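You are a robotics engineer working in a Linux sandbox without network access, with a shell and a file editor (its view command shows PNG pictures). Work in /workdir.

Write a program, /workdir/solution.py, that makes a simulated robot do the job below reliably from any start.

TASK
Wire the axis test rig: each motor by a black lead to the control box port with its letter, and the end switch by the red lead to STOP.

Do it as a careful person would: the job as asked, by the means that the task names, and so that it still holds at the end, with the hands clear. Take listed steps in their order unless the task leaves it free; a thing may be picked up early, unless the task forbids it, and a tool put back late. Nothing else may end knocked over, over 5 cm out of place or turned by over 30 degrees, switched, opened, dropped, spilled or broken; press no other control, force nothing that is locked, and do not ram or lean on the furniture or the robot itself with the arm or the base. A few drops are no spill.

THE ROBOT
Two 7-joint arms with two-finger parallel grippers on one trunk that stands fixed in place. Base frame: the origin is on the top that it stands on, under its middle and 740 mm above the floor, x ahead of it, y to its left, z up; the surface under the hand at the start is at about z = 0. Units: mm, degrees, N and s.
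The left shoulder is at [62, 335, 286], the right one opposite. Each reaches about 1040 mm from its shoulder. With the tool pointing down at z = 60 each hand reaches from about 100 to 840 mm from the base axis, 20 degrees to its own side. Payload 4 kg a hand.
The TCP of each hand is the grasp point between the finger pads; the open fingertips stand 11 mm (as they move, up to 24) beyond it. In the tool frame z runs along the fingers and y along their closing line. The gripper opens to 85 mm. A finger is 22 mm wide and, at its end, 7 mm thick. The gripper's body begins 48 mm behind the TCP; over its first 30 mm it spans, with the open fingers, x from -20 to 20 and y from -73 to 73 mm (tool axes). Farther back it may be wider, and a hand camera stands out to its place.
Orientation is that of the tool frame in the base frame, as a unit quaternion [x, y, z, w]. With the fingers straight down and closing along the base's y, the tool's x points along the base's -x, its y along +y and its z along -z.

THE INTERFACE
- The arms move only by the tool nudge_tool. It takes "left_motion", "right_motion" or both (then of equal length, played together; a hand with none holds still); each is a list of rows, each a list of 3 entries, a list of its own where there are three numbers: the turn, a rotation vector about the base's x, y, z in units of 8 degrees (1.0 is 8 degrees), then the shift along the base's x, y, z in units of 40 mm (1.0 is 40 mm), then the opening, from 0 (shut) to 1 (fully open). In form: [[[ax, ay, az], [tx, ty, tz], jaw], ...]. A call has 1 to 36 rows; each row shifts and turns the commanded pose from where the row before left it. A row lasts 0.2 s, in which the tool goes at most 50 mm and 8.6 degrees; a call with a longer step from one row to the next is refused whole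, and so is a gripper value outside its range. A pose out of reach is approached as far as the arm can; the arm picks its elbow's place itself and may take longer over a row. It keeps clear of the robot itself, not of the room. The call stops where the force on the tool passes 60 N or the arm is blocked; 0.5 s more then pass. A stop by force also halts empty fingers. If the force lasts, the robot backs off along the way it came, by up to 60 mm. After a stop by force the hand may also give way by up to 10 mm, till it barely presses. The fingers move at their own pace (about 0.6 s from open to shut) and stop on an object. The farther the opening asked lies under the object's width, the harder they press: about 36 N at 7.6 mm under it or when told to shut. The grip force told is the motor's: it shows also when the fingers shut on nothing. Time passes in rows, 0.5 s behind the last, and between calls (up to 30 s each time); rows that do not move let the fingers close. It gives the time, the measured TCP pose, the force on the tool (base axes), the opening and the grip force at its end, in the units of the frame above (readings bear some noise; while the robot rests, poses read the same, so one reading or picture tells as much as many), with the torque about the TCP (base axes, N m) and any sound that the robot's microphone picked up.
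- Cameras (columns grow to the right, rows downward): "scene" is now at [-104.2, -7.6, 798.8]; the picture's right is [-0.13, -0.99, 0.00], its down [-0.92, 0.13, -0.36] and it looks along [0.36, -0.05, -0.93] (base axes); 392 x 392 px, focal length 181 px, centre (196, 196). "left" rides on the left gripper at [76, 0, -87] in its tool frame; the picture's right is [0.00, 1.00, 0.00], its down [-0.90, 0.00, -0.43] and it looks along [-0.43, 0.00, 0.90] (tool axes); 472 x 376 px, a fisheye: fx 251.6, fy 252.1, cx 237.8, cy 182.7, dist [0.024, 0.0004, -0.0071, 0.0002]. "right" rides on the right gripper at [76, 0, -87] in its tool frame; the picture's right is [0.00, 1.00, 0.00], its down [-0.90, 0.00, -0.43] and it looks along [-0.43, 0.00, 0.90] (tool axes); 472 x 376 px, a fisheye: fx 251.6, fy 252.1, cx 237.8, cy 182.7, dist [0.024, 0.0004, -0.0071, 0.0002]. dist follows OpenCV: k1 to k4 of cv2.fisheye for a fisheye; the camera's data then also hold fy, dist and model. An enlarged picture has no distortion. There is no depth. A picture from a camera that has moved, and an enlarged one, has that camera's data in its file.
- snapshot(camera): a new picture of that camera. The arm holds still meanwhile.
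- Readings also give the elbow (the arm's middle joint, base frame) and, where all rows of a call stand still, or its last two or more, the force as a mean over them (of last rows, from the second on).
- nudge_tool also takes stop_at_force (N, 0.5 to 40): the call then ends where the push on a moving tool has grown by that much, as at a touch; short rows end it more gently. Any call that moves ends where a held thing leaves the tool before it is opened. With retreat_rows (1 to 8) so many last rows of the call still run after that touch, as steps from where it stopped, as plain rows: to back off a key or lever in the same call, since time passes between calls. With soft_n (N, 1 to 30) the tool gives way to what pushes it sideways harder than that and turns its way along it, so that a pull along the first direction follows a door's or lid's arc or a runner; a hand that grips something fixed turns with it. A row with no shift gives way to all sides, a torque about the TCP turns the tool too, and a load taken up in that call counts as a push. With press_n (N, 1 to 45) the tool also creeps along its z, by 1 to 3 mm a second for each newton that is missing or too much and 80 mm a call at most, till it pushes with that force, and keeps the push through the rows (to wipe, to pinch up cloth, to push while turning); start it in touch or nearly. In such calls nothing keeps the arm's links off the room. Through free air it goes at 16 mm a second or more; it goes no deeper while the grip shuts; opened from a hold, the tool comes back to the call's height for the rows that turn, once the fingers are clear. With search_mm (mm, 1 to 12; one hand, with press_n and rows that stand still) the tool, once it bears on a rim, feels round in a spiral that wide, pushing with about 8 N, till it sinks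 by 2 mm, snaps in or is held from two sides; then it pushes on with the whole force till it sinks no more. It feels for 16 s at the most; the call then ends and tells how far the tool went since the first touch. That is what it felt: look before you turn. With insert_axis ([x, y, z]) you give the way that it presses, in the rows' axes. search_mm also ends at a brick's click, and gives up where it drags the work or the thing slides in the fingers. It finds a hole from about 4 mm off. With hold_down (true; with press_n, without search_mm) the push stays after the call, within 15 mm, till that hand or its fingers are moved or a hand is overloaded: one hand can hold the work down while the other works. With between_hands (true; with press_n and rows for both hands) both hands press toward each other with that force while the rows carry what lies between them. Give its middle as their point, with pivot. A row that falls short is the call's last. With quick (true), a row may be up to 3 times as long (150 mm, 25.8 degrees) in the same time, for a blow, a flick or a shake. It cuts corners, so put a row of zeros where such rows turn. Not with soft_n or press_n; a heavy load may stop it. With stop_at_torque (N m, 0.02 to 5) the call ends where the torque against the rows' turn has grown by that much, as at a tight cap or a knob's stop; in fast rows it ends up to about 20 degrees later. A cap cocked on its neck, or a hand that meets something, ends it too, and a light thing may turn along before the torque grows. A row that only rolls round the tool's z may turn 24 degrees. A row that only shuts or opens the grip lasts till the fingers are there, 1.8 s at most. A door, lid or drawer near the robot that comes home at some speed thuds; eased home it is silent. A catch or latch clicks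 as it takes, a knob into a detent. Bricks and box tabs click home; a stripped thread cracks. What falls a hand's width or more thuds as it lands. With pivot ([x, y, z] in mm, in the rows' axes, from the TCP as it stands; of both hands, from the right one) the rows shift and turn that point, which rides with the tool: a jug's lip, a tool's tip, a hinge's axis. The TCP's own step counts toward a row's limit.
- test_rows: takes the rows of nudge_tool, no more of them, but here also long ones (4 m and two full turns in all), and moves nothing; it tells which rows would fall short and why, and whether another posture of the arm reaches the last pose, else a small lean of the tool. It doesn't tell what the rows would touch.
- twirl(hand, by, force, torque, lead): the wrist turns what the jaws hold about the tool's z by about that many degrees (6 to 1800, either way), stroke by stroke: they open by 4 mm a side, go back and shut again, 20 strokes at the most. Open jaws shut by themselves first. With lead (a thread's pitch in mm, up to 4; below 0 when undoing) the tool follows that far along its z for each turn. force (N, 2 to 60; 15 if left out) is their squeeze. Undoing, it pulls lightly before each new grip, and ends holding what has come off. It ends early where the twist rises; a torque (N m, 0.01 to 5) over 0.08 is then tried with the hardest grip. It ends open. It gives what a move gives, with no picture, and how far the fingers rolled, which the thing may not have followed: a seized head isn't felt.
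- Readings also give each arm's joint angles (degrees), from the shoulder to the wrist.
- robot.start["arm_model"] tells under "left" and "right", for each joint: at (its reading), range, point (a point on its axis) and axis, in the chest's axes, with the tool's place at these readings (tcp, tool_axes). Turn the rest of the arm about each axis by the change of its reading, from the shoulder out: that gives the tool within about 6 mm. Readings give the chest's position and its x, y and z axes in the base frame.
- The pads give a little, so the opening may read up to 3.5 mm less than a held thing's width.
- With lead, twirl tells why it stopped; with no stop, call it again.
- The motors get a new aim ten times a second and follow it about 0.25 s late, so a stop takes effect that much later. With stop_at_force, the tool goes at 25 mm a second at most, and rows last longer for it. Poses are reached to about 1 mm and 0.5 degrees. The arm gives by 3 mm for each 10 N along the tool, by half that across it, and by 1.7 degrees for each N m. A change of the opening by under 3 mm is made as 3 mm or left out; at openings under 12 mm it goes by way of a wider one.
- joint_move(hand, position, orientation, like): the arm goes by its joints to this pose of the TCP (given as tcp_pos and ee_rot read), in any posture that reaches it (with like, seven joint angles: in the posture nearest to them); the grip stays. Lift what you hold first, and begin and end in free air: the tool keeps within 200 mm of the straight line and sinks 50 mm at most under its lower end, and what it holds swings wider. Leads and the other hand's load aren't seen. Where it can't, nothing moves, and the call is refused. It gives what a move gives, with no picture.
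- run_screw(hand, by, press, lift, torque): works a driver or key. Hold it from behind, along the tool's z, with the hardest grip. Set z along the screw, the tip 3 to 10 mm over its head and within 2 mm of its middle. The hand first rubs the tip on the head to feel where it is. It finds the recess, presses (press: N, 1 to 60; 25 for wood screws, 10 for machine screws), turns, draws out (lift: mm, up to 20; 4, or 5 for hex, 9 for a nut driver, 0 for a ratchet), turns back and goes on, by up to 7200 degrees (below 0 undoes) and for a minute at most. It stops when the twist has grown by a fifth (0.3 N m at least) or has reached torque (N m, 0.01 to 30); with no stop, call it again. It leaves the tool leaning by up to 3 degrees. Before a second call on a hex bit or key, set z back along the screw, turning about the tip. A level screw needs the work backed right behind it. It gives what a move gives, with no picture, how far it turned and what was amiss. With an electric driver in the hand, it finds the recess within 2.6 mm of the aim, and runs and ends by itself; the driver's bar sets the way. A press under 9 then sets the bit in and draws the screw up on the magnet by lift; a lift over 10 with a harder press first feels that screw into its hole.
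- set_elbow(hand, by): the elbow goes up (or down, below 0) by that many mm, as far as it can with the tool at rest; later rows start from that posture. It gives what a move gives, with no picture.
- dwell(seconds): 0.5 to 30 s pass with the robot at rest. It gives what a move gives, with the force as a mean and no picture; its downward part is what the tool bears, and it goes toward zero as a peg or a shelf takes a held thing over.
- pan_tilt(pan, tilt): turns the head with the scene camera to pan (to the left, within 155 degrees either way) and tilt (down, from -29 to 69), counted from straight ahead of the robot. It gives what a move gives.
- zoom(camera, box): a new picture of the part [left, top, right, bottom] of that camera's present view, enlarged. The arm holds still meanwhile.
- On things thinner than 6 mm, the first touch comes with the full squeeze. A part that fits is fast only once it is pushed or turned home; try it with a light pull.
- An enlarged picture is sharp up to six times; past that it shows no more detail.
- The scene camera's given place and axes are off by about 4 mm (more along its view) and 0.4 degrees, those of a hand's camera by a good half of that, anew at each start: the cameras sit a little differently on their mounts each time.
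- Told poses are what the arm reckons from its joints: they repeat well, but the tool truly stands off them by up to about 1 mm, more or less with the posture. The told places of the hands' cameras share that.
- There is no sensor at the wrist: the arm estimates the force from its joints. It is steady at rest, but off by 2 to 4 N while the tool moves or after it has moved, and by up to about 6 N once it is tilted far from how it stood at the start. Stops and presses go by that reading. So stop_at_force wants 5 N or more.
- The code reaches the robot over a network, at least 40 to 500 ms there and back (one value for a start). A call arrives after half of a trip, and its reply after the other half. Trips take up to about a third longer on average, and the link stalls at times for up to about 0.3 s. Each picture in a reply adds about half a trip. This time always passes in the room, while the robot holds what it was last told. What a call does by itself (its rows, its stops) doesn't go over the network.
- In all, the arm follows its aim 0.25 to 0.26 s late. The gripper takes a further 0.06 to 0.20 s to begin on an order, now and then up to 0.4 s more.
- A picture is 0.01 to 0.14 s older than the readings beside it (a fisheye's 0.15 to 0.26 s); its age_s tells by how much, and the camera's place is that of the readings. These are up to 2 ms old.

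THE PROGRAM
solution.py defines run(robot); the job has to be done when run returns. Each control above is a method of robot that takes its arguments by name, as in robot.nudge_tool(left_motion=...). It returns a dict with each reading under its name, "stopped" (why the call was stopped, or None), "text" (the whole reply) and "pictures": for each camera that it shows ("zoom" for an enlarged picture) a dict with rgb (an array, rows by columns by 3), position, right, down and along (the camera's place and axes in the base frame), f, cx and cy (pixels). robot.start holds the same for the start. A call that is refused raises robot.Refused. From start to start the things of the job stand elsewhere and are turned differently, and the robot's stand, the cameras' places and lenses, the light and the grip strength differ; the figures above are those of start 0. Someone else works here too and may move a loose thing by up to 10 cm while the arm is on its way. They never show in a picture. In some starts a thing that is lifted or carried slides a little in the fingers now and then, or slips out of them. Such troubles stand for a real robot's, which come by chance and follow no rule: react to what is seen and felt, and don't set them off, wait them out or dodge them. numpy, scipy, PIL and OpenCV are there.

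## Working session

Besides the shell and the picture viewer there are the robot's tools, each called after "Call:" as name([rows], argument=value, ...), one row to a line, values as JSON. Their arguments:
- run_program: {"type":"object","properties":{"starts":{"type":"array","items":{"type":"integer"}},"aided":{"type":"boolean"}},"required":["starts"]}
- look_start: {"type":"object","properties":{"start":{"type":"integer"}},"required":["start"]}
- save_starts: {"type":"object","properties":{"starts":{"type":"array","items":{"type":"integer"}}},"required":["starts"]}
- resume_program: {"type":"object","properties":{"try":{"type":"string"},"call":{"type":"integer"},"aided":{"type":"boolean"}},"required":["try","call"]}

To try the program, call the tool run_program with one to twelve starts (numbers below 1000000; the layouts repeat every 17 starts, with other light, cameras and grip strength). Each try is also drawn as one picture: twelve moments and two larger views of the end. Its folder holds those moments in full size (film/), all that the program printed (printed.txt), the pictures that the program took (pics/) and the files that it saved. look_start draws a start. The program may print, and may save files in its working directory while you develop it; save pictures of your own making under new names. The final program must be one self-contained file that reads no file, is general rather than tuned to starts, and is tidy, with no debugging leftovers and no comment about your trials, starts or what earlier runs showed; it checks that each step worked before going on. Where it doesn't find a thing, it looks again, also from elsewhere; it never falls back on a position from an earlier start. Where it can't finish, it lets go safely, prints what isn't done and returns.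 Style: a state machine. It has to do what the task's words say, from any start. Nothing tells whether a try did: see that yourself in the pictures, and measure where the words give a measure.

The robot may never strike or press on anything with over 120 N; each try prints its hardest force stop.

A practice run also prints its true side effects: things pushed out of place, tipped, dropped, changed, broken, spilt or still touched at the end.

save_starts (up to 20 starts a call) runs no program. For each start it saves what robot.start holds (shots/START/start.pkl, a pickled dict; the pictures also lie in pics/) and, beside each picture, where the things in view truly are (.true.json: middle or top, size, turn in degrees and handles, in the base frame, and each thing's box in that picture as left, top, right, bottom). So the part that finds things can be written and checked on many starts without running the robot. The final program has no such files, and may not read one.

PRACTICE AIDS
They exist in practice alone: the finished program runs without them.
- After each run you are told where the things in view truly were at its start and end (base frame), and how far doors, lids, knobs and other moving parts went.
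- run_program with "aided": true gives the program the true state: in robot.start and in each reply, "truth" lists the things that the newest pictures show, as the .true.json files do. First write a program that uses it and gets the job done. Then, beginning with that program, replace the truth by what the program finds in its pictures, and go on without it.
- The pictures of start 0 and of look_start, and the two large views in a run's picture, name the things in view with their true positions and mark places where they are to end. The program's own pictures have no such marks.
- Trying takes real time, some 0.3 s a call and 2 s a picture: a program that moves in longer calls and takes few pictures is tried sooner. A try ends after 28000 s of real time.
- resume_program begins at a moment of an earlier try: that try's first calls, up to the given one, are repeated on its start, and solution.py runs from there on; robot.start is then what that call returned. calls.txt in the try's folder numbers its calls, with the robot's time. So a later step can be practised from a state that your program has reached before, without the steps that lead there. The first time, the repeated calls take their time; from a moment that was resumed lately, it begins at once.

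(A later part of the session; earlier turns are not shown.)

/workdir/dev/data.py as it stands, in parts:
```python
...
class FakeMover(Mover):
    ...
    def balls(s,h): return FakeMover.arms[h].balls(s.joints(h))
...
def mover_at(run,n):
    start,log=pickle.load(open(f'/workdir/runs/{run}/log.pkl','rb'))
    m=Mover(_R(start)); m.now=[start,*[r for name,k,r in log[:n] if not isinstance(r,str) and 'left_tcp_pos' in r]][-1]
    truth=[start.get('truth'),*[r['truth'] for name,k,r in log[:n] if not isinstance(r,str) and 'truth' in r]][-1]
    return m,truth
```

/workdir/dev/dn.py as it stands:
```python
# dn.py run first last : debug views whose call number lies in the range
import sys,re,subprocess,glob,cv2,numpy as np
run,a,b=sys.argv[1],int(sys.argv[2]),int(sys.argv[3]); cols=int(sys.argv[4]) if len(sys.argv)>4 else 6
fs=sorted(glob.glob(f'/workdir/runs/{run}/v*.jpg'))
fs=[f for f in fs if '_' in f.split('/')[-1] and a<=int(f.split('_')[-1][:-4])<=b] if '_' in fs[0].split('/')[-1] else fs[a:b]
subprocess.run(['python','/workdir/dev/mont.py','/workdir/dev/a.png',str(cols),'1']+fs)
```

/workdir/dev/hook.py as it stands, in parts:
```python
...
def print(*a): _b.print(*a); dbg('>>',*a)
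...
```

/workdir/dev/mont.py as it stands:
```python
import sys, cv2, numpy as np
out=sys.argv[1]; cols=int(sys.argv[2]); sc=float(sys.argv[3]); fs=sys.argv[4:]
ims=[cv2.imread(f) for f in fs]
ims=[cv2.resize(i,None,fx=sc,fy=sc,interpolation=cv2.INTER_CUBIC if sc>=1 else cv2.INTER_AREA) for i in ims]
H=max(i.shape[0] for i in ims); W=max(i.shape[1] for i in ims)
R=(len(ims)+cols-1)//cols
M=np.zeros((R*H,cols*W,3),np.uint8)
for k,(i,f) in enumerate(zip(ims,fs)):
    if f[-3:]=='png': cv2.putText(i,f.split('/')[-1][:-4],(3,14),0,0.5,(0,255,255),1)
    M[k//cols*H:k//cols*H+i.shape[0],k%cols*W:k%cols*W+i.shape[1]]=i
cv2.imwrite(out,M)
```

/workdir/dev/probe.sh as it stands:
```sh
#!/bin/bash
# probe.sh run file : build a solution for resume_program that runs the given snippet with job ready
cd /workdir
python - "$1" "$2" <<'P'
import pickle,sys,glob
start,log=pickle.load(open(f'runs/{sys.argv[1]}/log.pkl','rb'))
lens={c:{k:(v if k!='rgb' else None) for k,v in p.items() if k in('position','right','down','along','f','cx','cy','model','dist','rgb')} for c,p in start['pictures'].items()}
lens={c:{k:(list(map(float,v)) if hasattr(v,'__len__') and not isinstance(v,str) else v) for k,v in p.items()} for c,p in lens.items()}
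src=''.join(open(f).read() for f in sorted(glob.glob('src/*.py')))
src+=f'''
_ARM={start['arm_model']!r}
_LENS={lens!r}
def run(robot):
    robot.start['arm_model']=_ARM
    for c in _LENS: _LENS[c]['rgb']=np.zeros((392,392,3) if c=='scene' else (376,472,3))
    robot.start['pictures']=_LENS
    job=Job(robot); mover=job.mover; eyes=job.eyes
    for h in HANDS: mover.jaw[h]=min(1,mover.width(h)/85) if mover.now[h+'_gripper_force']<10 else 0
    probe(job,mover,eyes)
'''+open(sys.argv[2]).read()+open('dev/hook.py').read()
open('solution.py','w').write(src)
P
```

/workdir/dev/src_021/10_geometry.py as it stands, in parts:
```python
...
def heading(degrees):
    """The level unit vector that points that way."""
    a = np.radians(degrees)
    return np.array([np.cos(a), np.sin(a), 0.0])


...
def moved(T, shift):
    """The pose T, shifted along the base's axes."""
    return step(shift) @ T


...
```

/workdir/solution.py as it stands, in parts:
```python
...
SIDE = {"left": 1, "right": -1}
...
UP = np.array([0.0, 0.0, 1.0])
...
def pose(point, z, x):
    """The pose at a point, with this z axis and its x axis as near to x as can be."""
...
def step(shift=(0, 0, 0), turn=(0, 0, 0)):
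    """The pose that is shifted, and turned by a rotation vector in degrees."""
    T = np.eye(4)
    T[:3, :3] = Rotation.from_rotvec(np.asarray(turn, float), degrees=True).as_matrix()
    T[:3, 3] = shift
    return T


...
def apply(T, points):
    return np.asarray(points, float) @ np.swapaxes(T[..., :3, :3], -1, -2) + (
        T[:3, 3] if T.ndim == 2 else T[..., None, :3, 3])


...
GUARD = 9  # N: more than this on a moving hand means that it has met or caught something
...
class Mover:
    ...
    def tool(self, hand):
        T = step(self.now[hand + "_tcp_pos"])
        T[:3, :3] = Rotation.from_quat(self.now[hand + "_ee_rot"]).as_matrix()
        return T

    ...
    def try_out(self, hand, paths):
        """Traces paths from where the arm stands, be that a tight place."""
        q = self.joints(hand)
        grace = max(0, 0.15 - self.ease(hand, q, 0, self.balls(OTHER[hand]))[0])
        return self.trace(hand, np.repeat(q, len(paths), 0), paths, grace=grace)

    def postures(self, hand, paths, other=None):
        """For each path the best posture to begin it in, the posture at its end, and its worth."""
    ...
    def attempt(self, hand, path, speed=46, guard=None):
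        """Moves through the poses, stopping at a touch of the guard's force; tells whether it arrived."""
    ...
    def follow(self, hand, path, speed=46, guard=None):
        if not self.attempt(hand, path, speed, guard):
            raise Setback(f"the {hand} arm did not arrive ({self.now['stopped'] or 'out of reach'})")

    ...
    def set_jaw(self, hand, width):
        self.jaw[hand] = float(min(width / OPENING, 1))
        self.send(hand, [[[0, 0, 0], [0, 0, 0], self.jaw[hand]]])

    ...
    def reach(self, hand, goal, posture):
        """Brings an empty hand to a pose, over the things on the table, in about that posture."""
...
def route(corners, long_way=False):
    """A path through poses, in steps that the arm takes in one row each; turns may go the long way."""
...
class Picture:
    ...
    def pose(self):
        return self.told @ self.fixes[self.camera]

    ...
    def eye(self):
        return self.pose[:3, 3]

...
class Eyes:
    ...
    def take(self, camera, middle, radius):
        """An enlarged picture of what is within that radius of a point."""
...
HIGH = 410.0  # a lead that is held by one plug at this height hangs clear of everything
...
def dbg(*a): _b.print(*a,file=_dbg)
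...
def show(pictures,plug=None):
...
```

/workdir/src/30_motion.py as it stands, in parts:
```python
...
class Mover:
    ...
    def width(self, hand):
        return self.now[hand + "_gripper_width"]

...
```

```bash
cd /workdir; python dev/dn.py 021_start0 550 700 6; awk '/^  #/{n=substr($1,2)+0} n>=551 && n<=700' runs/021_start0/debug.txt | grep -v "^  #" | cut -c1-200
```

```text
STATE size_up
HANG 60 true [array([  30.7,  -89.3, -343.2]), array([ 113.7,  -66.3, -331.2])]
STATE trail
MATES [(array([33., 82.,  0.]), np.float32(0.754186)), (array([ 0., 79.,  0.]), np.float32(0.68834007)), (array([23., 99.,  0.]), np.float32(0.6471612))]
STATE measure
FIT lying 0.7708333333333334 [  0.4   0.6   0.7   0.6  -0.8   0.3   0.7   0.3  -0.6 365.4 195.8   7.5]
>> measure: the plug lies awkwardly for this hand
STATE recover
STATE lay_down
STATE survey
BOX (array([ 0.1, -1.3]), np.float64(0.03001834295357094))
TARGET [90. 67. 56.] [(np.float64(0.0), array([265.6, 155. , 290. ])), (np.float64(-0.019902263373957174), array([184.5, 139.2, 290. ])), (np.float64(-0.06355806050773616), array([194.9, 112.1, 290. ]
STATE choose
PLUGS [([403.0, 118.0], 0.96), ([380.0, 154.0], 0.94)]
PICK left [403.  118.    5.5] 1.1452875362896493 True
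STATE measure
FIT lying 0.9710144927536232 [ -0.   -0.    1.    0.3  -1.   -0.    1.    0.3   0.  409.7 120.6   5.7]
STATE pick_up
FIT again 0.972972972972973 [ 0.2 -0.1 -0. ]
STATE present
STATE size_up
HANG 68.0 true [array([-126.9,  -41. , -330.4]), array([-24.9,  39. , -28.4])]
STATE trail
MATES [(array([-55.,  73.,   0.]), np.float32(0.8434556)), (array([-74.,  43.,   0.]), np.float32(0.7209593)), (array([-78.,  87.,   0.]), np.float32(0.54919267)), (array([-84.,  66.,   0.]), np.float
STATE measure
FIT lying 0.29508196721311475 [ -0.2   0.8   0.6   0.8  -0.1   0.5   0.5   0.6  -0.6 450.8 151.4   8.3]
>> measure: the plug's outline is unclear
STATE recover
STATE lay_down
STATE survey
BOX (array([ 0.1, -1.3]), np.float64(0.03001834295357094))
TARGET [90. 67. 56.] [(np.float64(0.0), array([184.5, 139.2, 290. ])), (np.float64(-0.04506069782732647), array([194.9, 112.1, 290. ])), (np.float64(-0.1882816270302725), array([205.3,  85.1, 290. ]))
STATE choose
PLUGS [([320.0, 80.0], 0.99), ([316.0, 122.0], 0.92), ([280.0, 136.0], 0.45)]
PICK right [320.5  80.5   5.5] 1.15442034155706 True
STATE measure
FIT lying 0.9722222222222222 [ -0.    0.    1.   -0.2  -1.    0.    1.   -0.2   0.  329.9  78.8   6.1]
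STATE pick_up
FIT again 0.972972972972973 [-0.3 -0.1 -0. ]
STATE present
STATE size_up
HANG 0 true []
STATE hand_over
```

View /workdir/dev/a.png

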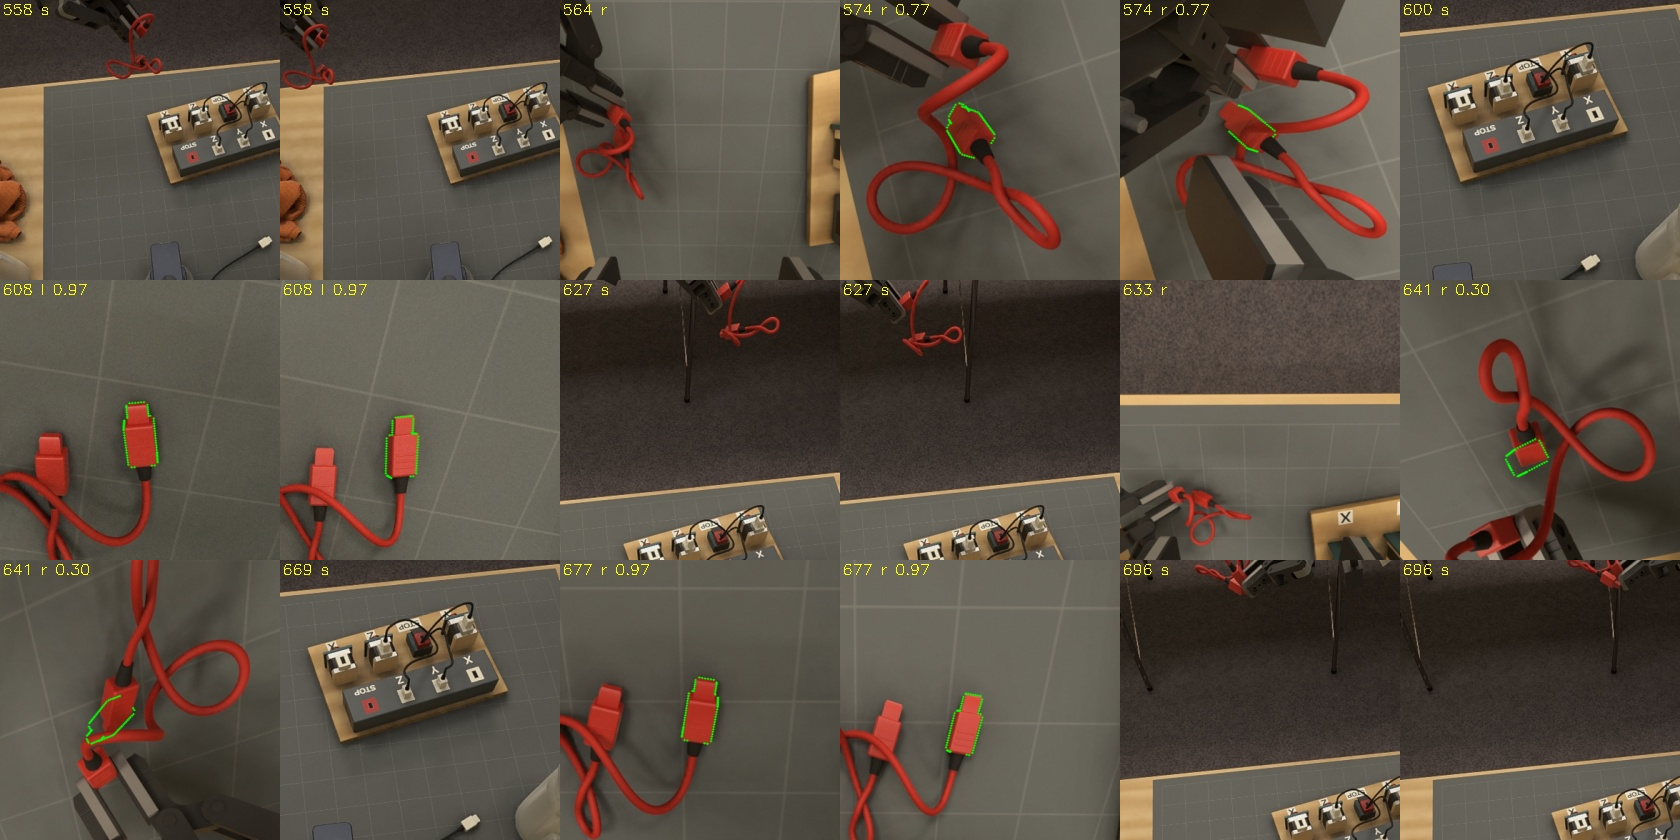

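```bash
cd /workdir; awk '/^  #/{n=substr($1,2)+0} n>=545 && n<=553' runs/021_start0/debug.txt | cut -c1-170; grep -n "^RIG" runs/021_start0/debug.txt | cut -c1-100; sed -n '548,553p' runs/021_start0/calls.txt | cut -c1-120
cat > dev/p_strip.py <<'E'
def probe(job,mover,eyes):
    giver,helper='left','right'
    level=np.eye(4)
    T=pose((0,0,-3),(-1,0,0),(0,0,1))@step((8,0,-19.5))
    frame=inv(T)
    s=SIDE[giver]
    down=lambda a: np.array([np.sin(np.radians(a)),0,-np.cos(np.radians(a))])
    best=None
    for a,b in ((-30,70),(-20,75),(70,-30),(60,-35)):
        P=pose((480,s*60,HIGH),(0,s,0),-down(a))
        G=P@inv(frame)
        for lw in (False,True):
            way=route([mover.tool(giver),G],lw)
            q,ease=mover.try_out(giver,way[None])
            dbg(a,b,lw,ease)
            if ease[0]>0 and best is None: best=(way,P,b)
    way,P,b=best
    mover.follow(giver,way,30,GUARD)
    z=down(b)
    H=pose(apply(P,(0,0,-38))+31*z,z,-P[:3,2])
    path=np.array([H@step((0,0,-110)),H,H@step((170,0,0)),H@step((340,0,0))])
    dbg('POST',mover.postures(helper,path[None]))
    mover.set_jaw(helper,60)
    begin,_,_=mover.postures(helper,path[None,:1])
    mover.reach(helper,path[0],begin[0])
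    def look():
        show([eyes.take('scene',(mover.tool(helper)[:3,3]+P[:3,3])/2,60+norm(mover.tool(helper)[:3,3]-P[:3,3])/2), eyes.take(giver,mover.tool(helper)[:3,3]-30*z,70)])
    look()
    mover.attempt(helper,[H],10,GUARD)
    look()
    mover.set_jaw(helper,0)
    look()
    for x in (50,100,160,220,280,340):
        ok=mover.attempt(helper,[H@step((x,0,0))],5,8)
        look()
        if not ok: break
    mover.set_jaw(helper,60)
    mover.attempt(helper,[mover.tool(helper)@step((0,0,-90))],10,GUARD)
    show([eyes.take('scene',P[:3,3]-130*UP,280)])
E
dev/probe.sh 021_start0 dev/p_strip.py; python -c "import ast;ast.parse(open('solution.py').read())"
```

```text
  #545 nudge l  t1115.3 p[130.9, -171.7, 94.0] F[-0.8, 0.7, -1.6] w22.9 q[46, 44, -47, 106, 42, 33, -5] 
  #546 nudge l {'stop_at_force': 9} t1118.0 p[125.8, -184.5, 44.1] F[-1.0, 1.0, -1.3] w22.9 q[51, 49, -40, 105, 47, 27, -10] 
  #547 nudge l {'stop_at_force': 9} t1119.4 p[124.7, -190.1, 26.8] F[-1.4, 1.4, -0.7] w22.9 q[54, 50, -37, 105, 49, 25, -12] 
  #548 nudge l  t1120.5 p[124.8, -190.1, 26.9] F[-1.2, 1.3, -0.8] w12.8 q[54, 50, -37, 105, 49, 25, -12] 
  #549 nudge l {'stop_at_force': 9} t1136.6 p[130.9, -170.4, 410.2] F[-1.1, 1.3, -0.3] w12.8 q[38, 28, -67, 69, 22, 82, 10] 
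STATE present
  #550 test left every row is in reach
  #551 nudge l {'stop_at_force': 9} t1147.2 p[289.6, 14.0, 423.3] F[-1.5, -0.5, -0.1] w12.8 q[-11, 10, -43, 89, -32, 84, -88] 
STATE size_up
  #552 test left every row is in reach
  #553 dwell r  t1148.6 p[380.4, -500.0, 340.3] F[2.2, -1.1, 2.5] w85.3 q[-25, 7, 4, 92, -1, 80, 74] 
56:RIG [ 352.8 -158.3    1.1] [(array([30., 67., 56.]), array([ 36. , -19. ,  67.8])), (array([-30.,
548 1120.5 s nudge_tool
549 1136.6 s nudge_tool
550 1136.9 s test_rows
551 1147.2 s nudge_tool
552 1147.4 s test_rows
553 1148.6 s dwell
```

Call:
resume_program(try="021_start0", call=551, aided=true)

```text
start 0: the program ran to its end; ended at 1166 s after 5 calls; force stops 0; side effects: rig lead stop b is still touched; picture: runs/022_start0/film.png
truly, at the start (base frame, mm): black motor lead middle [63.0, -110.0, 11.0]; motor plug middle [75.0, -208.0, 6.0], turned -15.0 degrees; motor plug middle [35.0, -203.0, 6.0], turned 79.0 degrees; black motor lead middle [5.0, -199.0, 14.0]; motor plug middle [-49.0, -279.0, 6.0], turned -73.0 degrees; black motor lead middle [419.0, 231.0, 6.0]; motor plug middle [342.0, 173.0, 6.0], turned 161.0 degrees; motor plug middle [323.0, 209.0, 6.0], turned 161.0 degrees; red switch lead middle [178.0, -171.0, 13.0]; switch plug middle [164.0, -193.0, 6.0], turned 71.0 degrees; switch plug middle [126.0, -181.0, 6.0], turned 27.0 degrees; axis test rig middle [354.0, -158.0, 34.0], turned 101.0 degrees; yellow towel middle [253.0, -606.0, 19.0], its own corners [[196.0, -553.0, 1.0], [156.0, -627.0, 1.0], [375.0, -639.0, 1.0], [322.0, -476.0, 1.0]], 27% lying open
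truly, at the end (base frame, mm): black motor lead middle [1.0, -140.0, 9.0]; motor plug middle [72.0, -210.0, 6.0], turned 7.0 degrees; motor plug middle [-7.0, -248.0, 6.0], turned -84.0 degrees; black motor lead middle [363.0, -213.0, 93.0]; motor plug middle [393.0, -261.0, 79.0], turned -79.0 degrees; motor plug middle [293.0, -201.0, 67.0], turned -78.0 degrees; black motor lead middle [355.0, -164.0, 84.0]; motor plug middle [282.0, -142.0, 67.0], turned 99.0 degrees; motor plug middle [365.0, -119.0, 79.0], turned -79.0 degrees; red switch lead middle [452.0, 16.0, 357.0]; switch plug middle [465.0, 33.0, 346.0], turned -5.0 degrees; switch plug middle [477.0, 50.0, 410.0], turned -17.0 degrees; yellow towel middle [253.0, -606.0, 19.0], its own corners [[196.0, -553.0, 1.0], [156.0, -627.0, 1.0], [375.0, -639.0, 1.0], [322.0, -476.0, 1.0]], 27% lying open; memory stick middle [232.0, -766.0, 28.0], turned 90.0 degrees
Traceback (most recent call last):
  File "solution.py", line 354, in swing
    self.note(self.robot.joint_move(
              ~~~~~~~~~~~~~~~~~~~~~^
  File "solution.py", line 2098, in call
    try: r=getattr(s._r,name)(**k)
           ~~~~~~~~~~~~~~~~~~^^^^^
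Refused: it found no way there; nothing moved

During handling of the above exception, another exception occurred:

Traceback (most recent call last):
  File "solution.py", line 2155, in run
    try: _run(rec)
         ~~~~^^^^^
  File "solution.py", line 2045, in run
    probe(job,mover,eyes)
    ~~~~~^^^^^^^^^^^^^^^^
  File "solution.py", line 2070, in probe
    mover.reach(helper,path[0],begin[0])
    ~~~~~~~~~~~^^^^^^^^^^^^^^^^^^^^^^^^^
  File "solution.py", line 373, in reach
    self.swing(hand, top, like)
    ~~~~~~~~~~^^^^^^^^^^^^^^^^^
  File "solution.py", line 358, in swing
    raise Setback(f"no way for the {hand} arm: {why}")
<run_path>.Setback: no way for the right arm: it found no way there; nothing moved

cpu 0.2 calls 5
```

```bash
cd /workdir; cat runs/022_start0/debug.txt | cut -c1-260 | head -30
```

```text
-30 70 False [-1.]
-30 70 True [-1.]
-20 75 False [-1.]
-20 75 True [-1.]
70 -30 False [-0.1]
70 -30 True [0.9]
60 -35 False [1.]
60 -35 True [0.3]
  #1 nudge l {'stop_at_force': 9} t1155.2 p[372.0, 38.8, 420.0] F[-1.1, 0.1, -1.6] w12.8 q[-7, -11, -38, 104, -16, 51, 74] 
  #2 nudge l {'stop_at_force': 9} t1163.1 p[455.4, 64.4, 416.0] F[-1.7, -0.3, -1.4] w13.3 q[3, 12, -73, 119, 89, 72, 142] 
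  #3 nudge l {'stop_at_force': 9} t1164.2 p[460.1, 65.3, 415.5] F[-2.1, -1.4, -2.1] w13.3 q[8, 15, -70, 120, 91, 77, 149] 
POST (array([[ 0.5,  1.3, -0.1,  0. , -0.6,  2. , -2.9]]), array([[ 0.5,  1.3, -0. ,  0. , -0.7,  2. , -2.9]]), array([-1.]))
  #4 nudge r  t1165.4 p[380.2, -499.8, 340.1] F[2.2, -1.2, 2.5] w60.0 q[-25, 7, 4, 92, -1, 80, 74] 
  #5 joint_move REFUSED it found no way there; nothing moved
>> Traceback (most recent call last):
  File "solution.py", line 354, in swing
    self.note(self.robot.joint_move(
              ~~~~~~~~~~~~~~~~~~~~~^
        hand=hand, position=goal[:3, 3].tolist(), like=np.degrees(posture).tolist(),
        ^^^^^^^^^^^^^^^^^^^^^^^^^^^^^^^^^^^^^^^^^^^^^^^^^^^^^^^^^^^^^^^^^^^^^^^^^^^^
        orientation=Rotation.from_matrix(goal[:3, :3]).as_quat().tolist()))
        ^^^^^^^^^^^^^^^^^^^^^^^^^^^^^^^^^^^^^^^^^^^^^^^^^^^^^^^^^^^^^^^^^^
  File "solution.py", line 2098, in call
    try: r=getattr(s._r,name)(**k)
           ~~~~~~~~~~~~~~~~~~^^^^^
           ~~~~~~~~~~~~^^
```

```bash
cd /workdir; cat dev/data.py | head -60; cat > dev/t_strip.py <<'E'
exec(open('/workdir/dev/data.py').read())
m=mover_at('021_start0',551)
print(type(m))
E
timeout 200 python dev/t_strip.py
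```

```text
import pickle, glob, time, sys
exec(''.join(open(f).read() for f in sorted(glob.glob('/workdir/src/*.py'))))
np.set_printoptions(precision=2,suppress=True,linewidth=200)
class FakeMover(Mover):
    def __init__(s, now): s.now=now
    def balls(s,h): return FakeMover.arms[h].balls(s.joints(h))
def load(run,lo=0,hi=1500):
    start,log=pickle.load(open(f'/workdir/runs/{run}/log.pkl','rb'))
    fixes={c:np.eye(4) for c in('scene','left','right')}
    pics=[]; now=start
    FakeMover.arms={h:Arm(start['arm_model'][h],np.array(start['chest position'])) for h in HANDS}
    for n,(name,k,r) in enumerate(log,1):
        if isinstance(r,str): continue
        if 'left_tcp_pos' in r: now=r
        if name=='zoom' and (n<60 or lo<=n<=hi):
            m=FakeMover(now); p=Picture(k['camera'],r['pictures']['zoom'],fixes,m); p.raw=r['pictures']['zoom']
            p.n=n; p.truth=r.get('truth'); p.m=m; p.box=k['box']
            pics.append(p)
    return start,pics,fixes
def save(path,img,sc=1):
    img=np.clip(img,0,255).astype(np.uint8)
    if img.ndim==3: img=img[...,::-1]
    cv2.imwrite(path,cv2.resize(img,None,fx=sc,fy=sc,interpolation=cv2.INTER_CUBIC) if sc!=1 else img)
def tile(ims,cols):
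    ims=[i if i.ndim==3 else np.dstack([i]*3) for i in ims]
    H=max(i.shape[0] for i in ims)+2; W=max(i.shape[1] for i in ims)+2
    M=np.zeros(((len(ims)+cols-1)//cols*H,cols*W,3),np.float32)
    for k,i in enumerate(ims): M[k//cols*H:k//cols*H+i.shape[0],k%cols*W:k%cols*W+i.shape[1]]=i
    return M
def overlay(p,plug,sc=1):
    im=np.clip(p.rgb,0,255).astype(np.uint8).copy()
    pts,n=outline(p,plug.pose,plug.colour)
    for u in p.project(pts): cv2.circle(im,tuple(np.round(u*16).astype(int)),20,(0,255,0),-1,cv2.LINE_AA,4)
    a=p.project(apply(plug.pose,[[0,0,-29],[0,0,8]]))
    for u in a: cv2.circle(im,tuple(np.round(u*16).astype(int)),40,(0,120,255),-1,cv2.LINE_AA,4)
    c=p.project(plug.middle); r=int(p.f*26/norm(plug.middle-p.eye))
    im=cv2.resize(cv2.getRectSubPix(im,(2*r,2*r),tuple(map(float,c))),(int(200*sc),)*2,interpolation=cv2.INTER_AREA)
    cv2.putText(im,f'{p.n} {plug.score:.2f}',(2,12),0,.45,(255,255,0),1)
    return im
def load_fits(run,name='fit_held'):
    out=[]
    for nm,n,ps,args,res,truth in pickle.load(open(f'/workdir/runs/{run}/fits.pkl','rb')):
        if nm!=name: continue
        pics=[]
        for d in ps:
            p=Picture.__new__(Picture); p.camera=d['camera']; p.fixes={p.camera:np.eye(4)}; p.rgb=d['rgb'].astype(np.float32); p.told=d['pose']; p.f=d['f']; p.middle=d['middle']; p.fingers=d['fingers']; p.n=n; pics.append(p)
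        out.append((n,pics,args,Plug(*res),truth))
    return out
def true_plug(truth,plug):
    c=apply(plug.pose,(0,0,-10.5)); ts=[t for t in truth if t['name'].endswith('plug')]
    return min(ts,key=lambda t:norm(t['centre']-c)) if ts else None
def wire(p,colour,roll,T,size=270,label=''):
    c=p.project(apply(T,(0,0,-9))); r=p.f*19/norm(apply(T,(0,0,-9))-p.eye); s=size/2/r
    M=np.array([[s,0,size/2-s*c[0]],[0,s,size/2-s*c[1]]])
    im=cv2.warpAffine((np.sqrt(np.clip(p.rgb,0,255)/255)*255).astype(np.uint8),M,(size,size),flags=cv2.INTER_CUBIC)
    sh=HeldShape(colour,roll); spots,along,out,radius,weight,side=sh.lines
    eye=apply(inv(T),p.eye); normal=unit(np.cross(along,spots-eye))
    points=spots+radius*normal*np.clip((normal*out).sum(-1,keepdims=True),-1,1)
    points[...,2:]+=0.5*(norm(out,axis=1,keepdims=True)==1)*np.sign(eye[...,2:]-spots[:,2:])
    hid=np.any([hidden_by(*so,eye,spots+(radius+.15)*out) for so in sh.solids],axis=0)
<class 'tuple'>
```

```bash
cd /workdir; sed -n 60,100p dev/data.py | cut -c1-200; cat > dev/t_strip.py <<'E'
exec(open('/workdir/dev/data.py').read())
m=[x for x in mover_at('021_start0',551) if isinstance(x,Mover)][0]
frame=inv(pose((0,0,-3),(-1,0,0),(0,0,1))@step((8,0,-19.5)))
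giver,helper='left','right'
opts=[(x,y,h,lean) for x in (280,400,520) for y in (0,120) for h in range(0,360,30) for lean in (-50,-25,0,25,50)]
Ps=np.array([pose((x,y,HIGH),heading(h),UP)@step(turn=(0,0,l)) for x,y,h,l in opts])
t=time.time()
gb,_,gw=m.postures(giver,(Ps@inv(frame))[:,None])
print(time.time()-t,(gw>0).mean())
res=[]
for turn in (90,-90):
    Hs=Ps@step(turn=(0,0,turn))@pose((-31,0,-38),(-1,0,0),(0,0,-1))
    paths=np.stack([Hs@step((0,0,-110)),Hs]+[Hs@step((x,0,0)) for x in (110,220,330)],1)
    ok=gw>0
    _,_,w=m.postures(helper,paths[ok],m.arms[giver].balls(gb[ok]))
    res+=[(round(a+b,2),round(a,2),round(b,2),o,turn) for a,b,o in zip(gw[ok],w,[o for o,k in zip(opts,ok) if k]) if b>0]
print(time.time()-t,len(res))
for r in sorted(res,reverse=True)[:25]: print([float(x) for x in r[:3]],r[3:])
E
timeout 280 python dev/t_strip.py
```

```text
    hid=np.any([hidden_by(*so,eye,spots+(radius+.15)*out) for so in sh.solids],axis=0)
    for u in p.project(apply(T,points[~hid])): cv2.circle(im,tuple(np.round((M@np.r_[u,1])*16).astype(int)),18,(0,255,0),-1,cv2.LINE_AA,4)
    cv2.putText(im,label,(2,12),0,.45,(255,255,0),1)
    return im
def calibrated(run,lo=0,hi=0):
    start,pics,fixes=load(run,lo,hi)
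    T,k=find_box(pics[:6]); rig=Rig(T,k); P=[pics[6]]
    for p in pics[7:]:
        if p.camera=='scene': break
        P.append(p)
    ok=rig.calibrate(P,fixes,18) and rig.find_parts(P) and rig.calibrate(P,fixes,4)
    return start,pics,fixes,rig,ok
class _R:
    class Refused(Exception): pass
    def __init__(s,start): s.start=start
    def test_rows(s,**k): return {'text':'every row is in reach'}
def mover_at(run,n):
    start,log=pickle.load(open(f'/workdir/runs/{run}/log.pkl','rb'))
    m=Mover(_R(start)); m.now=[start,*[r for name,k,r in log[:n] if not isinstance(r,str) and 'left_tcp_pos' in r]][-1]
    truth=[start.get('truth'),*[r['truth'] for name,k,r in log[:n] if not isinstance(r,str) and 'truth' in r]][-1]
    return m,truth
0.37920522689819336 0.6666666666666666
0.85703444480896 0
```

```bash
cd /workdir; sed -i 's/pose((-31,0,-38)/pose((-31,0,-52)/' dev/t_strip.py; timeout 280 python dev/t_strip.py
```

```text
0.3816051483154297 0.6666666666666666
0.9426207542419434 32
[5.0, 2.88, 2.12] ((520, 120, 0, -50), 90)
[4.92, 2.9, 2.02] ((520, 120, 30, -25), 90)
[4.91, 2.87, 2.04] ((520, 120, 30, -50), 90)
[4.91, 2.87, 2.04] ((520, 120, 0, -25), 90)
[4.89, 2.9, 1.99] ((520, 0, 30, -25), 90)
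[4.88, 2.86, 2.02] ((520, 0, 30, -50), 90)
[4.86, 2.88, 1.98] ((400, 120, 30, -25), 90)
[4.86, 2.87, 1.99] ((520, 0, 0, -50), 90)
[4.86, 2.84, 2.01] ((400, 120, 30, -50), 90)
[4.82, 2.85, 1.97] ((400, 0, 30, -50), 90)
[4.82, 2.83, 1.99] ((280, 120, 60, -25), 90)
[4.81, 2.87, 1.94] ((400, 0, 30, -25), 90)
[4.75, 2.81, 1.94] ((280, 120, 60, 0), 90)
[4.75, 2.81, 1.94] ((280, 0, 60, -25), 90)
[4.73, 2.77, 1.96] ((280, 0, 60, -50), 90)
[4.72, 2.89, 1.84] ((520, 0, 0, -25), 90)
[4.7, 2.58, 2.12] ((280, 0, 150, 50), -90)
[4.67, 2.6, 2.07] ((280, 120, 150, 50), -90)
[4.62, 2.6, 2.02] ((280, 120, 60, -50), 90)
[4.49, 2.69, 1.79] ((280, 0, 60, 0), 90)
[4.49, 2.36, 2.13] ((520, 0, 330, -50), 90)
[4.44, 2.84, 1.6] ((280, 0, 30, -25), 90)
[4.43, 2.5, 1.94] ((280, 0, 120, 50), -90)
[4.37, 2.43, 1.94] ((280, 0, 150, 25), -90)
[4.37, 2.39, 1.98] ((280, 120, 120, 25), -90)
```

```bash
cd /workdir; cat > dev/p_strip.py <<'E'
def probe(job,mover,eyes):
    giver,helper='left','right'
    frame=inv(pose((0,0,-3),(-1,0,0),(0,0,1))@step((8,0,-19.5)))
    P=pose((480,60,HIGH-30),heading(30),UP)@step(turn=(0,0,-40))
    ways=[route([mover.tool(giver),P@inv(frame)],lw) for lw in (False,True)]
    way=max(ways,key=lambda w:mover.try_out(giver,w[None])[1][0])
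    mover.follow(giver,way,30,GUARD)
    H=P@step(turn=(0,0,90))@pose((-31,0,-46),(-1,0,0),(0,0,-1))
    path=np.array([H@step((0,0,-110)),H,H@step((170,0,0)),H@step((340,0,0))])
    mover.set_jaw(helper,50)
    begin,_,_=mover.postures(helper,path[None,:1])
    mover.reach(helper,path[0],begin[0])
    def look():
        show([eyes.take('scene',(mover.tool(helper)[:3,3]+P[:3,3])/2-30*UP,90+norm(mover.tool(helper)[:3,3]-P[:3,3])/2)])
    look()
    mover.attempt(helper,[H],10,GUARD)
    look()
    mover.set_jaw(helper,0)
    look(); show([eyes.take(giver,apply(mover.tool(helper),(0,0,-30)),60)])
    for x in (50,100,160,220,280,330):
        ok=mover.attempt(helper,[H@step((x,0,0))],5,8)
        look()
        if x==100: show([eyes.take(giver,apply(mover.tool(helper),(0,0,-30)),60)])
        if not ok: break
    mover.set_jaw(helper,60)
    mover.attempt(helper,[mover.tool(helper)@step((0,0,-90))],10,GUARD)
    show([eyes.take('scene',P[:3,3]-130*UP,280)])
E
dev/probe.sh 021_start0 dev/p_strip.py
```

```text
(no output)
```

Call:
resume_program(try="021_start0", call=551, aided=true)

```text
start 0: the program ran to its end; ended at 1184 s after 19 calls; force stops 0; side effects: rig lead stop b is still touched; picture: runs/023_start0/film.png
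truly, at the start (base frame, mm): black motor lead middle [63.0, -110.0, 11.0]; motor plug middle [75.0, -208.0, 6.0], turned -15.0 degrees; motor plug middle [35.0, -203.0, 6.0], turned 79.0 degrees; black motor lead middle [5.0, -199.0, 14.0]; motor plug middle [-49.0, -279.0, 6.0], turned -73.0 degrees; black motor lead middle [419.0, 231.0, 6.0]; motor plug middle [342.0, 173.0, 6.0], turned 161.0 degrees; motor plug middle [323.0, 209.0, 6.0], turned 161.0 degrees; red switch lead middle [178.0, -171.0, 13.0]; switch plug middle [164.0, -193.0, 6.0], turned 71.0 degrees; switch plug middle [126.0, -181.0, 6.0], turned 27.0 degrees; axis test rig middle [354.0, -158.0, 34.0], turned 101.0 degrees; yellow towel middle [253.0, -606.0, 19.0], its own corners [[196.0, -553.0, 1.0], [156.0, -627.0, 1.0], [375.0, -639.0, 1.0], [322.0, -476.0, 1.0]], 27% lying open
truly, at the end (base frame, mm): black motor lead middle [1.0, -140.0, 9.0]; motor plug middle [72.0, -210.0, 6.0], turned 7.0 degrees; motor plug middle [-7.0, -248.0, 6.0], turned -84.0 degrees; black motor lead middle [363.0, -213.0, 93.0]; motor plug middle [393.0, -261.0, 79.0], turned -79.0 degrees; motor plug middle [293.0, -201.0, 67.0], turned -78.0 degrees; black motor lead middle [355.0, -164.0, 84.0]; motor plug middle [282.0, -142.0, 67.0], turned 99.0 degrees; motor plug middle [365.0, -119.0, 79.0], turned -79.0 degrees; red switch lead middle [427.0, 60.0, 329.0]; switch plug middle [447.0, 52.0, 316.0], turned -75.0 degrees; switch plug middle [466.0, 53.0, 378.0], turned -81.0 degrees; axis test rig middle [354.0, -158.0, 34.0], turned 101.0 degrees
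cpu 0.2 calls 19
```

```bash
cd /workdir; grep -v "zoom\|dwell" runs/023_start0/debug.txt | cut -c1-200; python dev/dn.py 023_start0 0 100 6
```

```text
  #1 nudge l {'stop_at_force': 9} t1155.9 p[477.8, 73.5, 394.2] F[-2.1, -0.8, -0.3] w12.8 q[-20, 5, -38, 100, -30, 49, -33] 
  #2 nudge r  t1157.2 p[380.3, -499.8, 340.1] F[2.1, -1.1, 2.5] w49.9 q[-25, 7, 4, 92, -1, 80, 74] 
  #3 joint r  t1162.2 p[470.3, -14.9, 430.7] F[2.6, -1.9, 1.9] w49.9 q[-16, 55, -88, 58, 11, 89, 157] 
  #6 nudge r {'stop_at_force': 9} t1168.7 p[428.6, 57.6, 360.4] F[2.7, -1.0, 1.6] w49.9 q[-13, 57, -86, 73, 13, 71, 155] 
  #9 nudge r  t1171.8 p[427.6, 57.6, 361.2] F[0.2, 2.8, 1.7] w2.0 q[-13, 57, -86, 73, 13, 71, 155] 
  #13 nudge r {'stop_at_force': 8} t1175.3 p[416.6, 49.4, 360.9] F[2.4, 1.0, 2.7] w2.0 q[-16, 56, -87, 77, 12, 70, 154] ['stopped in row 5 (right hand): the force on the tool changed by as muc']
  #16 nudge r  t1178.2 p[415.6, 49.3, 360.2] F[3.6, -0.7, 3.1] w59.7 q[-16, 56, -87, 77, 12, 70, 155] 
  #17 nudge r {'stop_at_force': 9} t1182.5 p[450.5, -10.3, 418.1] F[3.6, -0.1, 0.5] w59.7 q[-19, 55, -90, 65, 10, 84, 157] 
>> cpu 0.2 calls 19
```

View /workdir/dev/a.png

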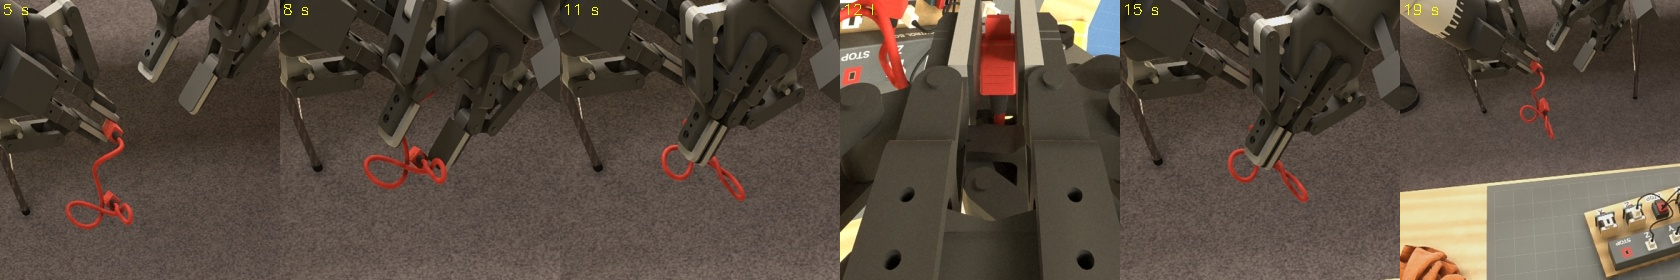

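```bash
cd /workdir; cat > dev/t_strip.py <<'E'
exec(open('/workdir/dev/data.py').read())
m=[x for x in mover_at('021_start0',551) if isinstance(x,Mover)][0]
m.things=[]
frame=inv(pose((0,0,-3),(-1,0,0),(0,0,1))@step((8,0,-19.5)))
giver,helper='left','right'
opts=[(x,z,yaw,dip,hy,cam) for x in (400,520) for z in (400,500,580) for yaw in (30,55,80) for dip in (0,20,40) for hy in (30,55,80) for cam in (1,-1)]
Gs=np.array([pose((0,0,0),heading(-yaw)-UP*np.tan(np.radians(dip)),UP) for x,z,yaw,dip,hy,cam in opts])
Gs=np.array([moved(G,np.array([o[0],0,o[1]])-(G@frame)[:3,3]) for G,o in zip(Gs,opts)])
gb,_,gw=m.postures(giver,Gs[:,None])
Hs=np.array([pose(apply(G@frame,(0,0,-29))-25*UP+31*heading(o[4]),heading(o[4]),o[5]*UP) for G,o in zip(Gs,opts)])
paths=np.stack([Hs@step((0,0,-110)),Hs]+[moved(Hs,-x*UP) for x in (110,220,310)],1)
ok=gw>0
_,_,w=m.postures(helper,paths[ok],m.arms[giver].balls(gb[ok]))
res=[(round(a+b,2),round(a,2),round(b,2),o) for a,b,o in zip(gw[ok],w,[o for o,k in zip(opts,ok) if k]) if b>0]
print(ok.mean(),len(res),len(opts))
for r in sorted(res,reverse=True)[:30]: print([float(x) for x in r[:3]],r[3:])
E
timeout 280 python dev/t_strip.py
```

```text
0.9629629629629629 85 324
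[5.31, 2.82, 2.49] ((520, 580, 30, 20, 80, -1),)
[5.3, 2.82, 2.48] ((520, 580, 80, 40, 80, -1),)
[5.29, 2.78, 2.5] ((520, 580, 55, 20, 80, -1),)
[5.28, 2.81, 2.47] ((520, 580, 55, 40, 80, -1),)
[5.27, 2.83, 2.44] ((520, 580, 30, 40, 80, -1),)
[5.27, 2.82, 2.45] ((520, 580, 80, 40, 55, -1),)
[5.25, 2.77, 2.47] ((520, 580, 80, 20, 80, -1),)
[5.22, 2.82, 2.4] ((520, 580, 80, 40, 55, 1),)
[5.22, 2.77, 2.44] ((520, 580, 80, 20, 55, -1),)
[5.2, 2.81, 2.39] ((520, 580, 55, 40, 55, -1),)
[5.2, 2.77, 2.43] ((520, 580, 80, 20, 55, 1),)
[5.19, 2.78, 2.4] ((520, 580, 55, 20, 55, -1),)
[5.18, 2.82, 2.36] ((520, 580, 80, 40, 80, 1),)
[5.18, 2.82, 2.35] ((520, 580, 30, 20, 80, 1),)
[5.18, 2.78, 2.4] ((520, 580, 55, 20, 80, 1),)
[5.17, 2.78, 2.39] ((520, 580, 55, 20, 55, 1),)
[5.15, 2.81, 2.34] ((520, 580, 55, 40, 80, 1),)
[5.15, 2.77, 2.37] ((520, 580, 80, 20, 80, 1),)
[5.13, 2.78, 2.34] ((520, 580, 80, 0, 55, -1),)
[5.11, 2.78, 2.33] ((520, 580, 80, 0, 55, 1),)
[5.09, 2.78, 2.3] ((520, 580, 80, 0, 80, -1),)
[5.08, 2.72, 2.35] ((520, 580, 55, 0, 80, -1),)
[5.05, 2.79, 2.25] ((400, 580, 80, 40, 80, -1),)
[5.04, 2.82, 2.22] ((520, 580, 30, 20, 55, -1),)
[5.02, 2.77, 2.24] ((400, 580, 80, 20, 80, -1),)
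[5.01, 2.83, 2.18] ((520, 580, 30, 40, 55, -1),)
[5.01, 2.79, 2.22] ((400, 580, 80, 40, 80, 1),)
[5.01, 2.73, 2.28] ((520, 580, 30, 0, 80, -1),)
[5.0, 2.76, 2.24] ((400, 580, 80, 0, 80, -1),)
[4.99, 2.77, 2.21] ((400, 580, 80, 20, 80, 1),)
```

```bash
cd /workdir; cat > dev/p_strip.py <<'E'
def probe(job,mover,eyes):
    giver,helper='left','right'
    frame=inv(pose((0,0,-3),(-1,0,0),(0,0,1))@step((8,0,-19.5)))
    G=pose((0,0,0),heading(-60)-UP*0.25,UP); G=moved(G,np.array([480,0,380])-(G@frame)[:3,3])
    ways=[route([mover.tool(giver),G],lw) for lw in (False,True)]
    way=max(ways,key=lambda w:mover.try_out(giver,w[None])[1][0])
    mover.follow(giver,way,30,GUARD)
    H=pose(apply(G@frame,(0,0,-29))-17*UP+33*heading(70),heading(70),-UP)
    path=np.array([H@step((0,0,-110)),H])
    mover.set_jaw(helper,60)
    begin,_,_=mover.postures(helper,path[None,:1])
    mover.reach(helper,path[0],begin[0])
    def look():
        a,b=mover.tool(helper)[:3,3]-100*UP,mover.tool(giver)[:3,3]
        show([eyes.take('scene',(a+b)/2,70+norm(a-b)/2)])
    look()
    mover.attempt(helper,[H],10,GUARD)
    look()
    mover.set_jaw(helper,0)
    look()
    for x in (50,100,160,220,280,330):
        ok=mover.attempt(giver,[moved(G,x*UP)],5,8)
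        look()
        if not ok: break
    mover.set_jaw(helper,60)
    mover.attempt(helper,[mover.tool(helper)@step((0,0,-110))],10,GUARD)
    mover.attempt(giver,[G],30)
    show([eyes.take('scene',G[:3,3]-130*UP,280)])
E
dev/probe.sh 021_start0 dev/p_strip.py
```

```text
(no output)
```

Call:
resume_program(try="021_start0", call=551, aided=true)

```text
start 0: the program ran to its end; ended at 1190 s after 21 calls; force stops 0; side effects: rig lead stop b is still touched; picture: runs/024_start0/film.png
truly, at the start (base frame, mm): black motor lead middle [63.0, -110.0, 11.0]; motor plug middle [75.0, -208.0, 6.0], turned -15.0 degrees; motor plug middle [35.0, -203.0, 6.0], turned 79.0 degrees; black motor lead middle [5.0, -199.0, 14.0]; motor plug middle [-49.0, -279.0, 6.0], turned -73.0 degrees; black motor lead middle [419.0, 231.0, 6.0]; motor plug middle [342.0, 173.0, 6.0], turned 161.0 degrees; motor plug middle [323.0, 209.0, 6.0], turned 161.0 degrees; red switch lead middle [178.0, -171.0, 13.0]; switch plug middle [164.0, -193.0, 6.0], turned 71.0 degrees; switch plug middle [126.0, -181.0, 6.0], turned 27.0 degrees; axis test rig middle [354.0, -158.0, 34.0], turned 101.0 degrees; yellow towel middle [253.0, -606.0, 19.0], its own corners [[196.0, -553.0, 1.0], [156.0, -627.0, 1.0], [375.0, -639.0, 1.0], [322.0, -476.0, 1.0]], 27% lying open
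truly, at the end (base frame, mm): black motor lead middle [1.0, -140.0, 9.0]; motor plug middle [72.0, -210.0, 6.0], turned 7.0 degrees; motor plug middle [-7.0, -248.0, 6.0], turned -84.0 degrees; black motor lead middle [363.0, -213.0, 93.0]; motor plug middle [393.0, -261.0, 79.0], turned -79.0 degrees; motor plug middle [293.0, -201.0, 67.0], turned -78.0 degrees; black motor lead middle [355.0, -164.0, 84.0]; motor plug middle [282.0, -142.0, 67.0], turned 99.0 degrees; motor plug middle [365.0, -119.0, 79.0], turned -79.0 degrees; red switch lead middle [465.0, 40.0, 296.0]; switch plug middle [484.0, 38.0, 276.0], turned -88.0 degrees; switch plug middle [479.0, 3.0, 370.0], turned -60.0 degrees; axis test rig middle [354.0, -158.0, 34.0], turned 101.0 degrees
cpu 0.2 calls 21
```

```bash
cd /workdir; R=$(ls runs | tail -1); grep -v "zoom\|dwell" runs/$R/debug.txt | cut -c1-200; python dev/dn.py $R 0 100 6
```

```text
  #1 nudge l {'stop_at_force': 9} t1155.4 p[471.8, 15.5, 388.5] F[-2.0, -1.3, -1.5] w12.8 q[-14, 11, -29, 130, -116, 48, 146] 
  #2 nudge r  t1156.6 p[380.3, -499.8, 340.1] F[2.2, -1.1, 2.5] w60.0 q[-25, 7, 4, 92, -1, 80, 74] 
  #3 test right every row is in reach
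  #4 nudge r  t1164.7 p[441.5, -129.4, 336.7] F[3.2, 0.9, 0.4] w60.0 q[-17, 20, -1, 132, -86, 77, -7] 
  #5 nudge r  t1166.6 p[452.2, -67.0, 336.3] F[1.2, -0.5, 1.8] w60.0 q[-12, 32, -8, 136, -104, 83, -11] 
  #8 nudge r {'stop_at_force': 9} t1173.1 p[487.5, 37.4, 335.0] F[2.4, -0.3, 1.2] w60.0 q[3, 35, -14, 128, -122, 74, -10] 
  #11 nudge r  t1176.2 p[486.3, 37.6, 334.8] F[-0.8, 1.3, 2.1] w2.9 q[3, 35, -14, 128, -122, 74, -10] 
  #14 nudge l {'stop_at_force': 8} t1179.5 p[472.2, 17.4, 403.3] F[0.5, -0.4, -3.2] w13.3 q[-14, 8, -28, 129, -112, 47, 140] ['stopped in row 6 (left hand): the force on the tool changed by as much']
  #17 nudge r  t1182.4 p[486.7, 36.2, 338.8] F[0.6, -0.1, 2.8] w60.3 q[3, 34, -14, 128, -122, 74, -11] 
  #18 nudge r {'stop_at_force': 9} t1187.5 p[447.7, -66.8, 339.0] F[1.5, 2.7, 2.4] w60.3 q[-12, 31, -8, 137, -104, 83, -10] 
  #19 nudge l  t1188.4 p[471.4, 14.9, 389.1] F[-2.0, -0.6, -1.2] w13.3 q[-13, 10, -28, 130, -116, 48, 145] 
>> cpu 0.2 calls 21
```

View /workdir/dev/a.png

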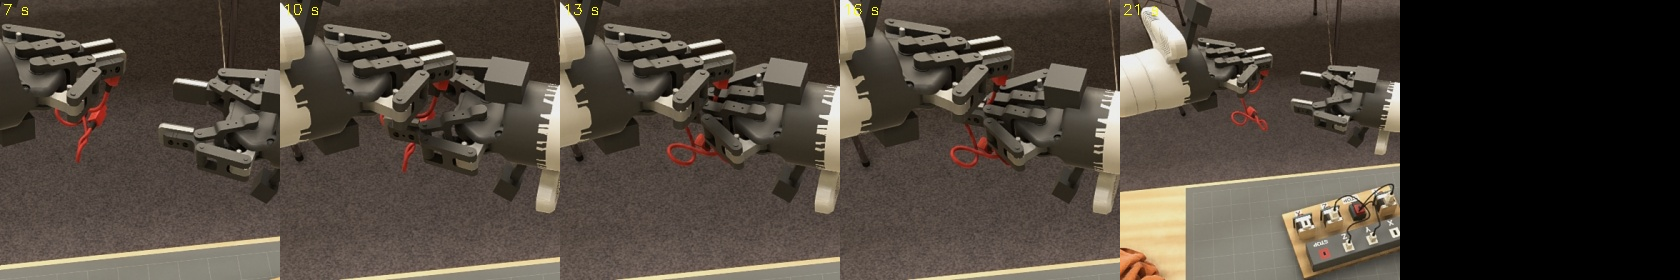

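```bash
cd /workdir; cat > dev/p_strip.py <<'E'
def probe(job,mover,eyes):
    giver,helper='left','right'
    frame=inv(pose((0,0,-3),(-1,0,0),(0,0,1))@step((8,0,-19.5)))
    G=pose((0,0,0),heading(-60)-UP*0.25,UP); G=moved(G,np.array([480,0,380])-(G@frame)[:3,3])
    ways=[route([mover.tool(giver),G],lw) for lw in (False,True)]
    way=max(ways,key=lambda w:mover.try_out(giver,w[None])[1][0])
    mover.follow(giver,way,30,GUARD)
    H=pose(apply(G@frame,(0,0,-29))-45*UP,heading(70),-UP)
    path=np.array([H@step((0,0,-110)),H])
    mover.set_jaw(helper,70)
    begin,_,_=mover.postures(helper,path[None,:1])
    mover.reach(helper,path[0],begin[0])
    def look():
        a,b=mover.tool(helper)[:3,3]-100*UP,mover.tool(giver)[:3,3]
        show([eyes.take('scene',(a+b)/2,70+norm(a-b)/2)])
    mover.attempt(helper,[H],10,GUARD)
    rise=0; misses=0
    for k in range(12):
        mover.set_jaw(helper,0)
        if mover.width(helper)>1.2:
            mover.attempt(giver,[moved(G,300*UP)],5,7)
            rise=mover.tool(giver)[2,3]-G[2,3]; misses=0
            dbg('PULLED',rise+45,mover.width(helper))
            look()
            rise+=30
        else:
            misses+=1; dbg('MISS'); look()
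        mover.set_jaw(helper,70)
        if rise>290 or misses>2: break
        mover.attempt(giver,[moved(G,rise*UP)],10,7)
        mover.attempt(helper,[H@step((0,0,(0,25,-25)[misses]))],10,GUARD)
    mover.attempt(helper,[mover.tool(helper)@step((0,0,-110))],10,GUARD)
    mover.attempt(giver,[G],30)
    show([eyes.take('scene',G[:3,3]-130*UP,280)])
E
dev/probe.sh 021_start0 dev/p_strip.py
```

```text
(no output)
```

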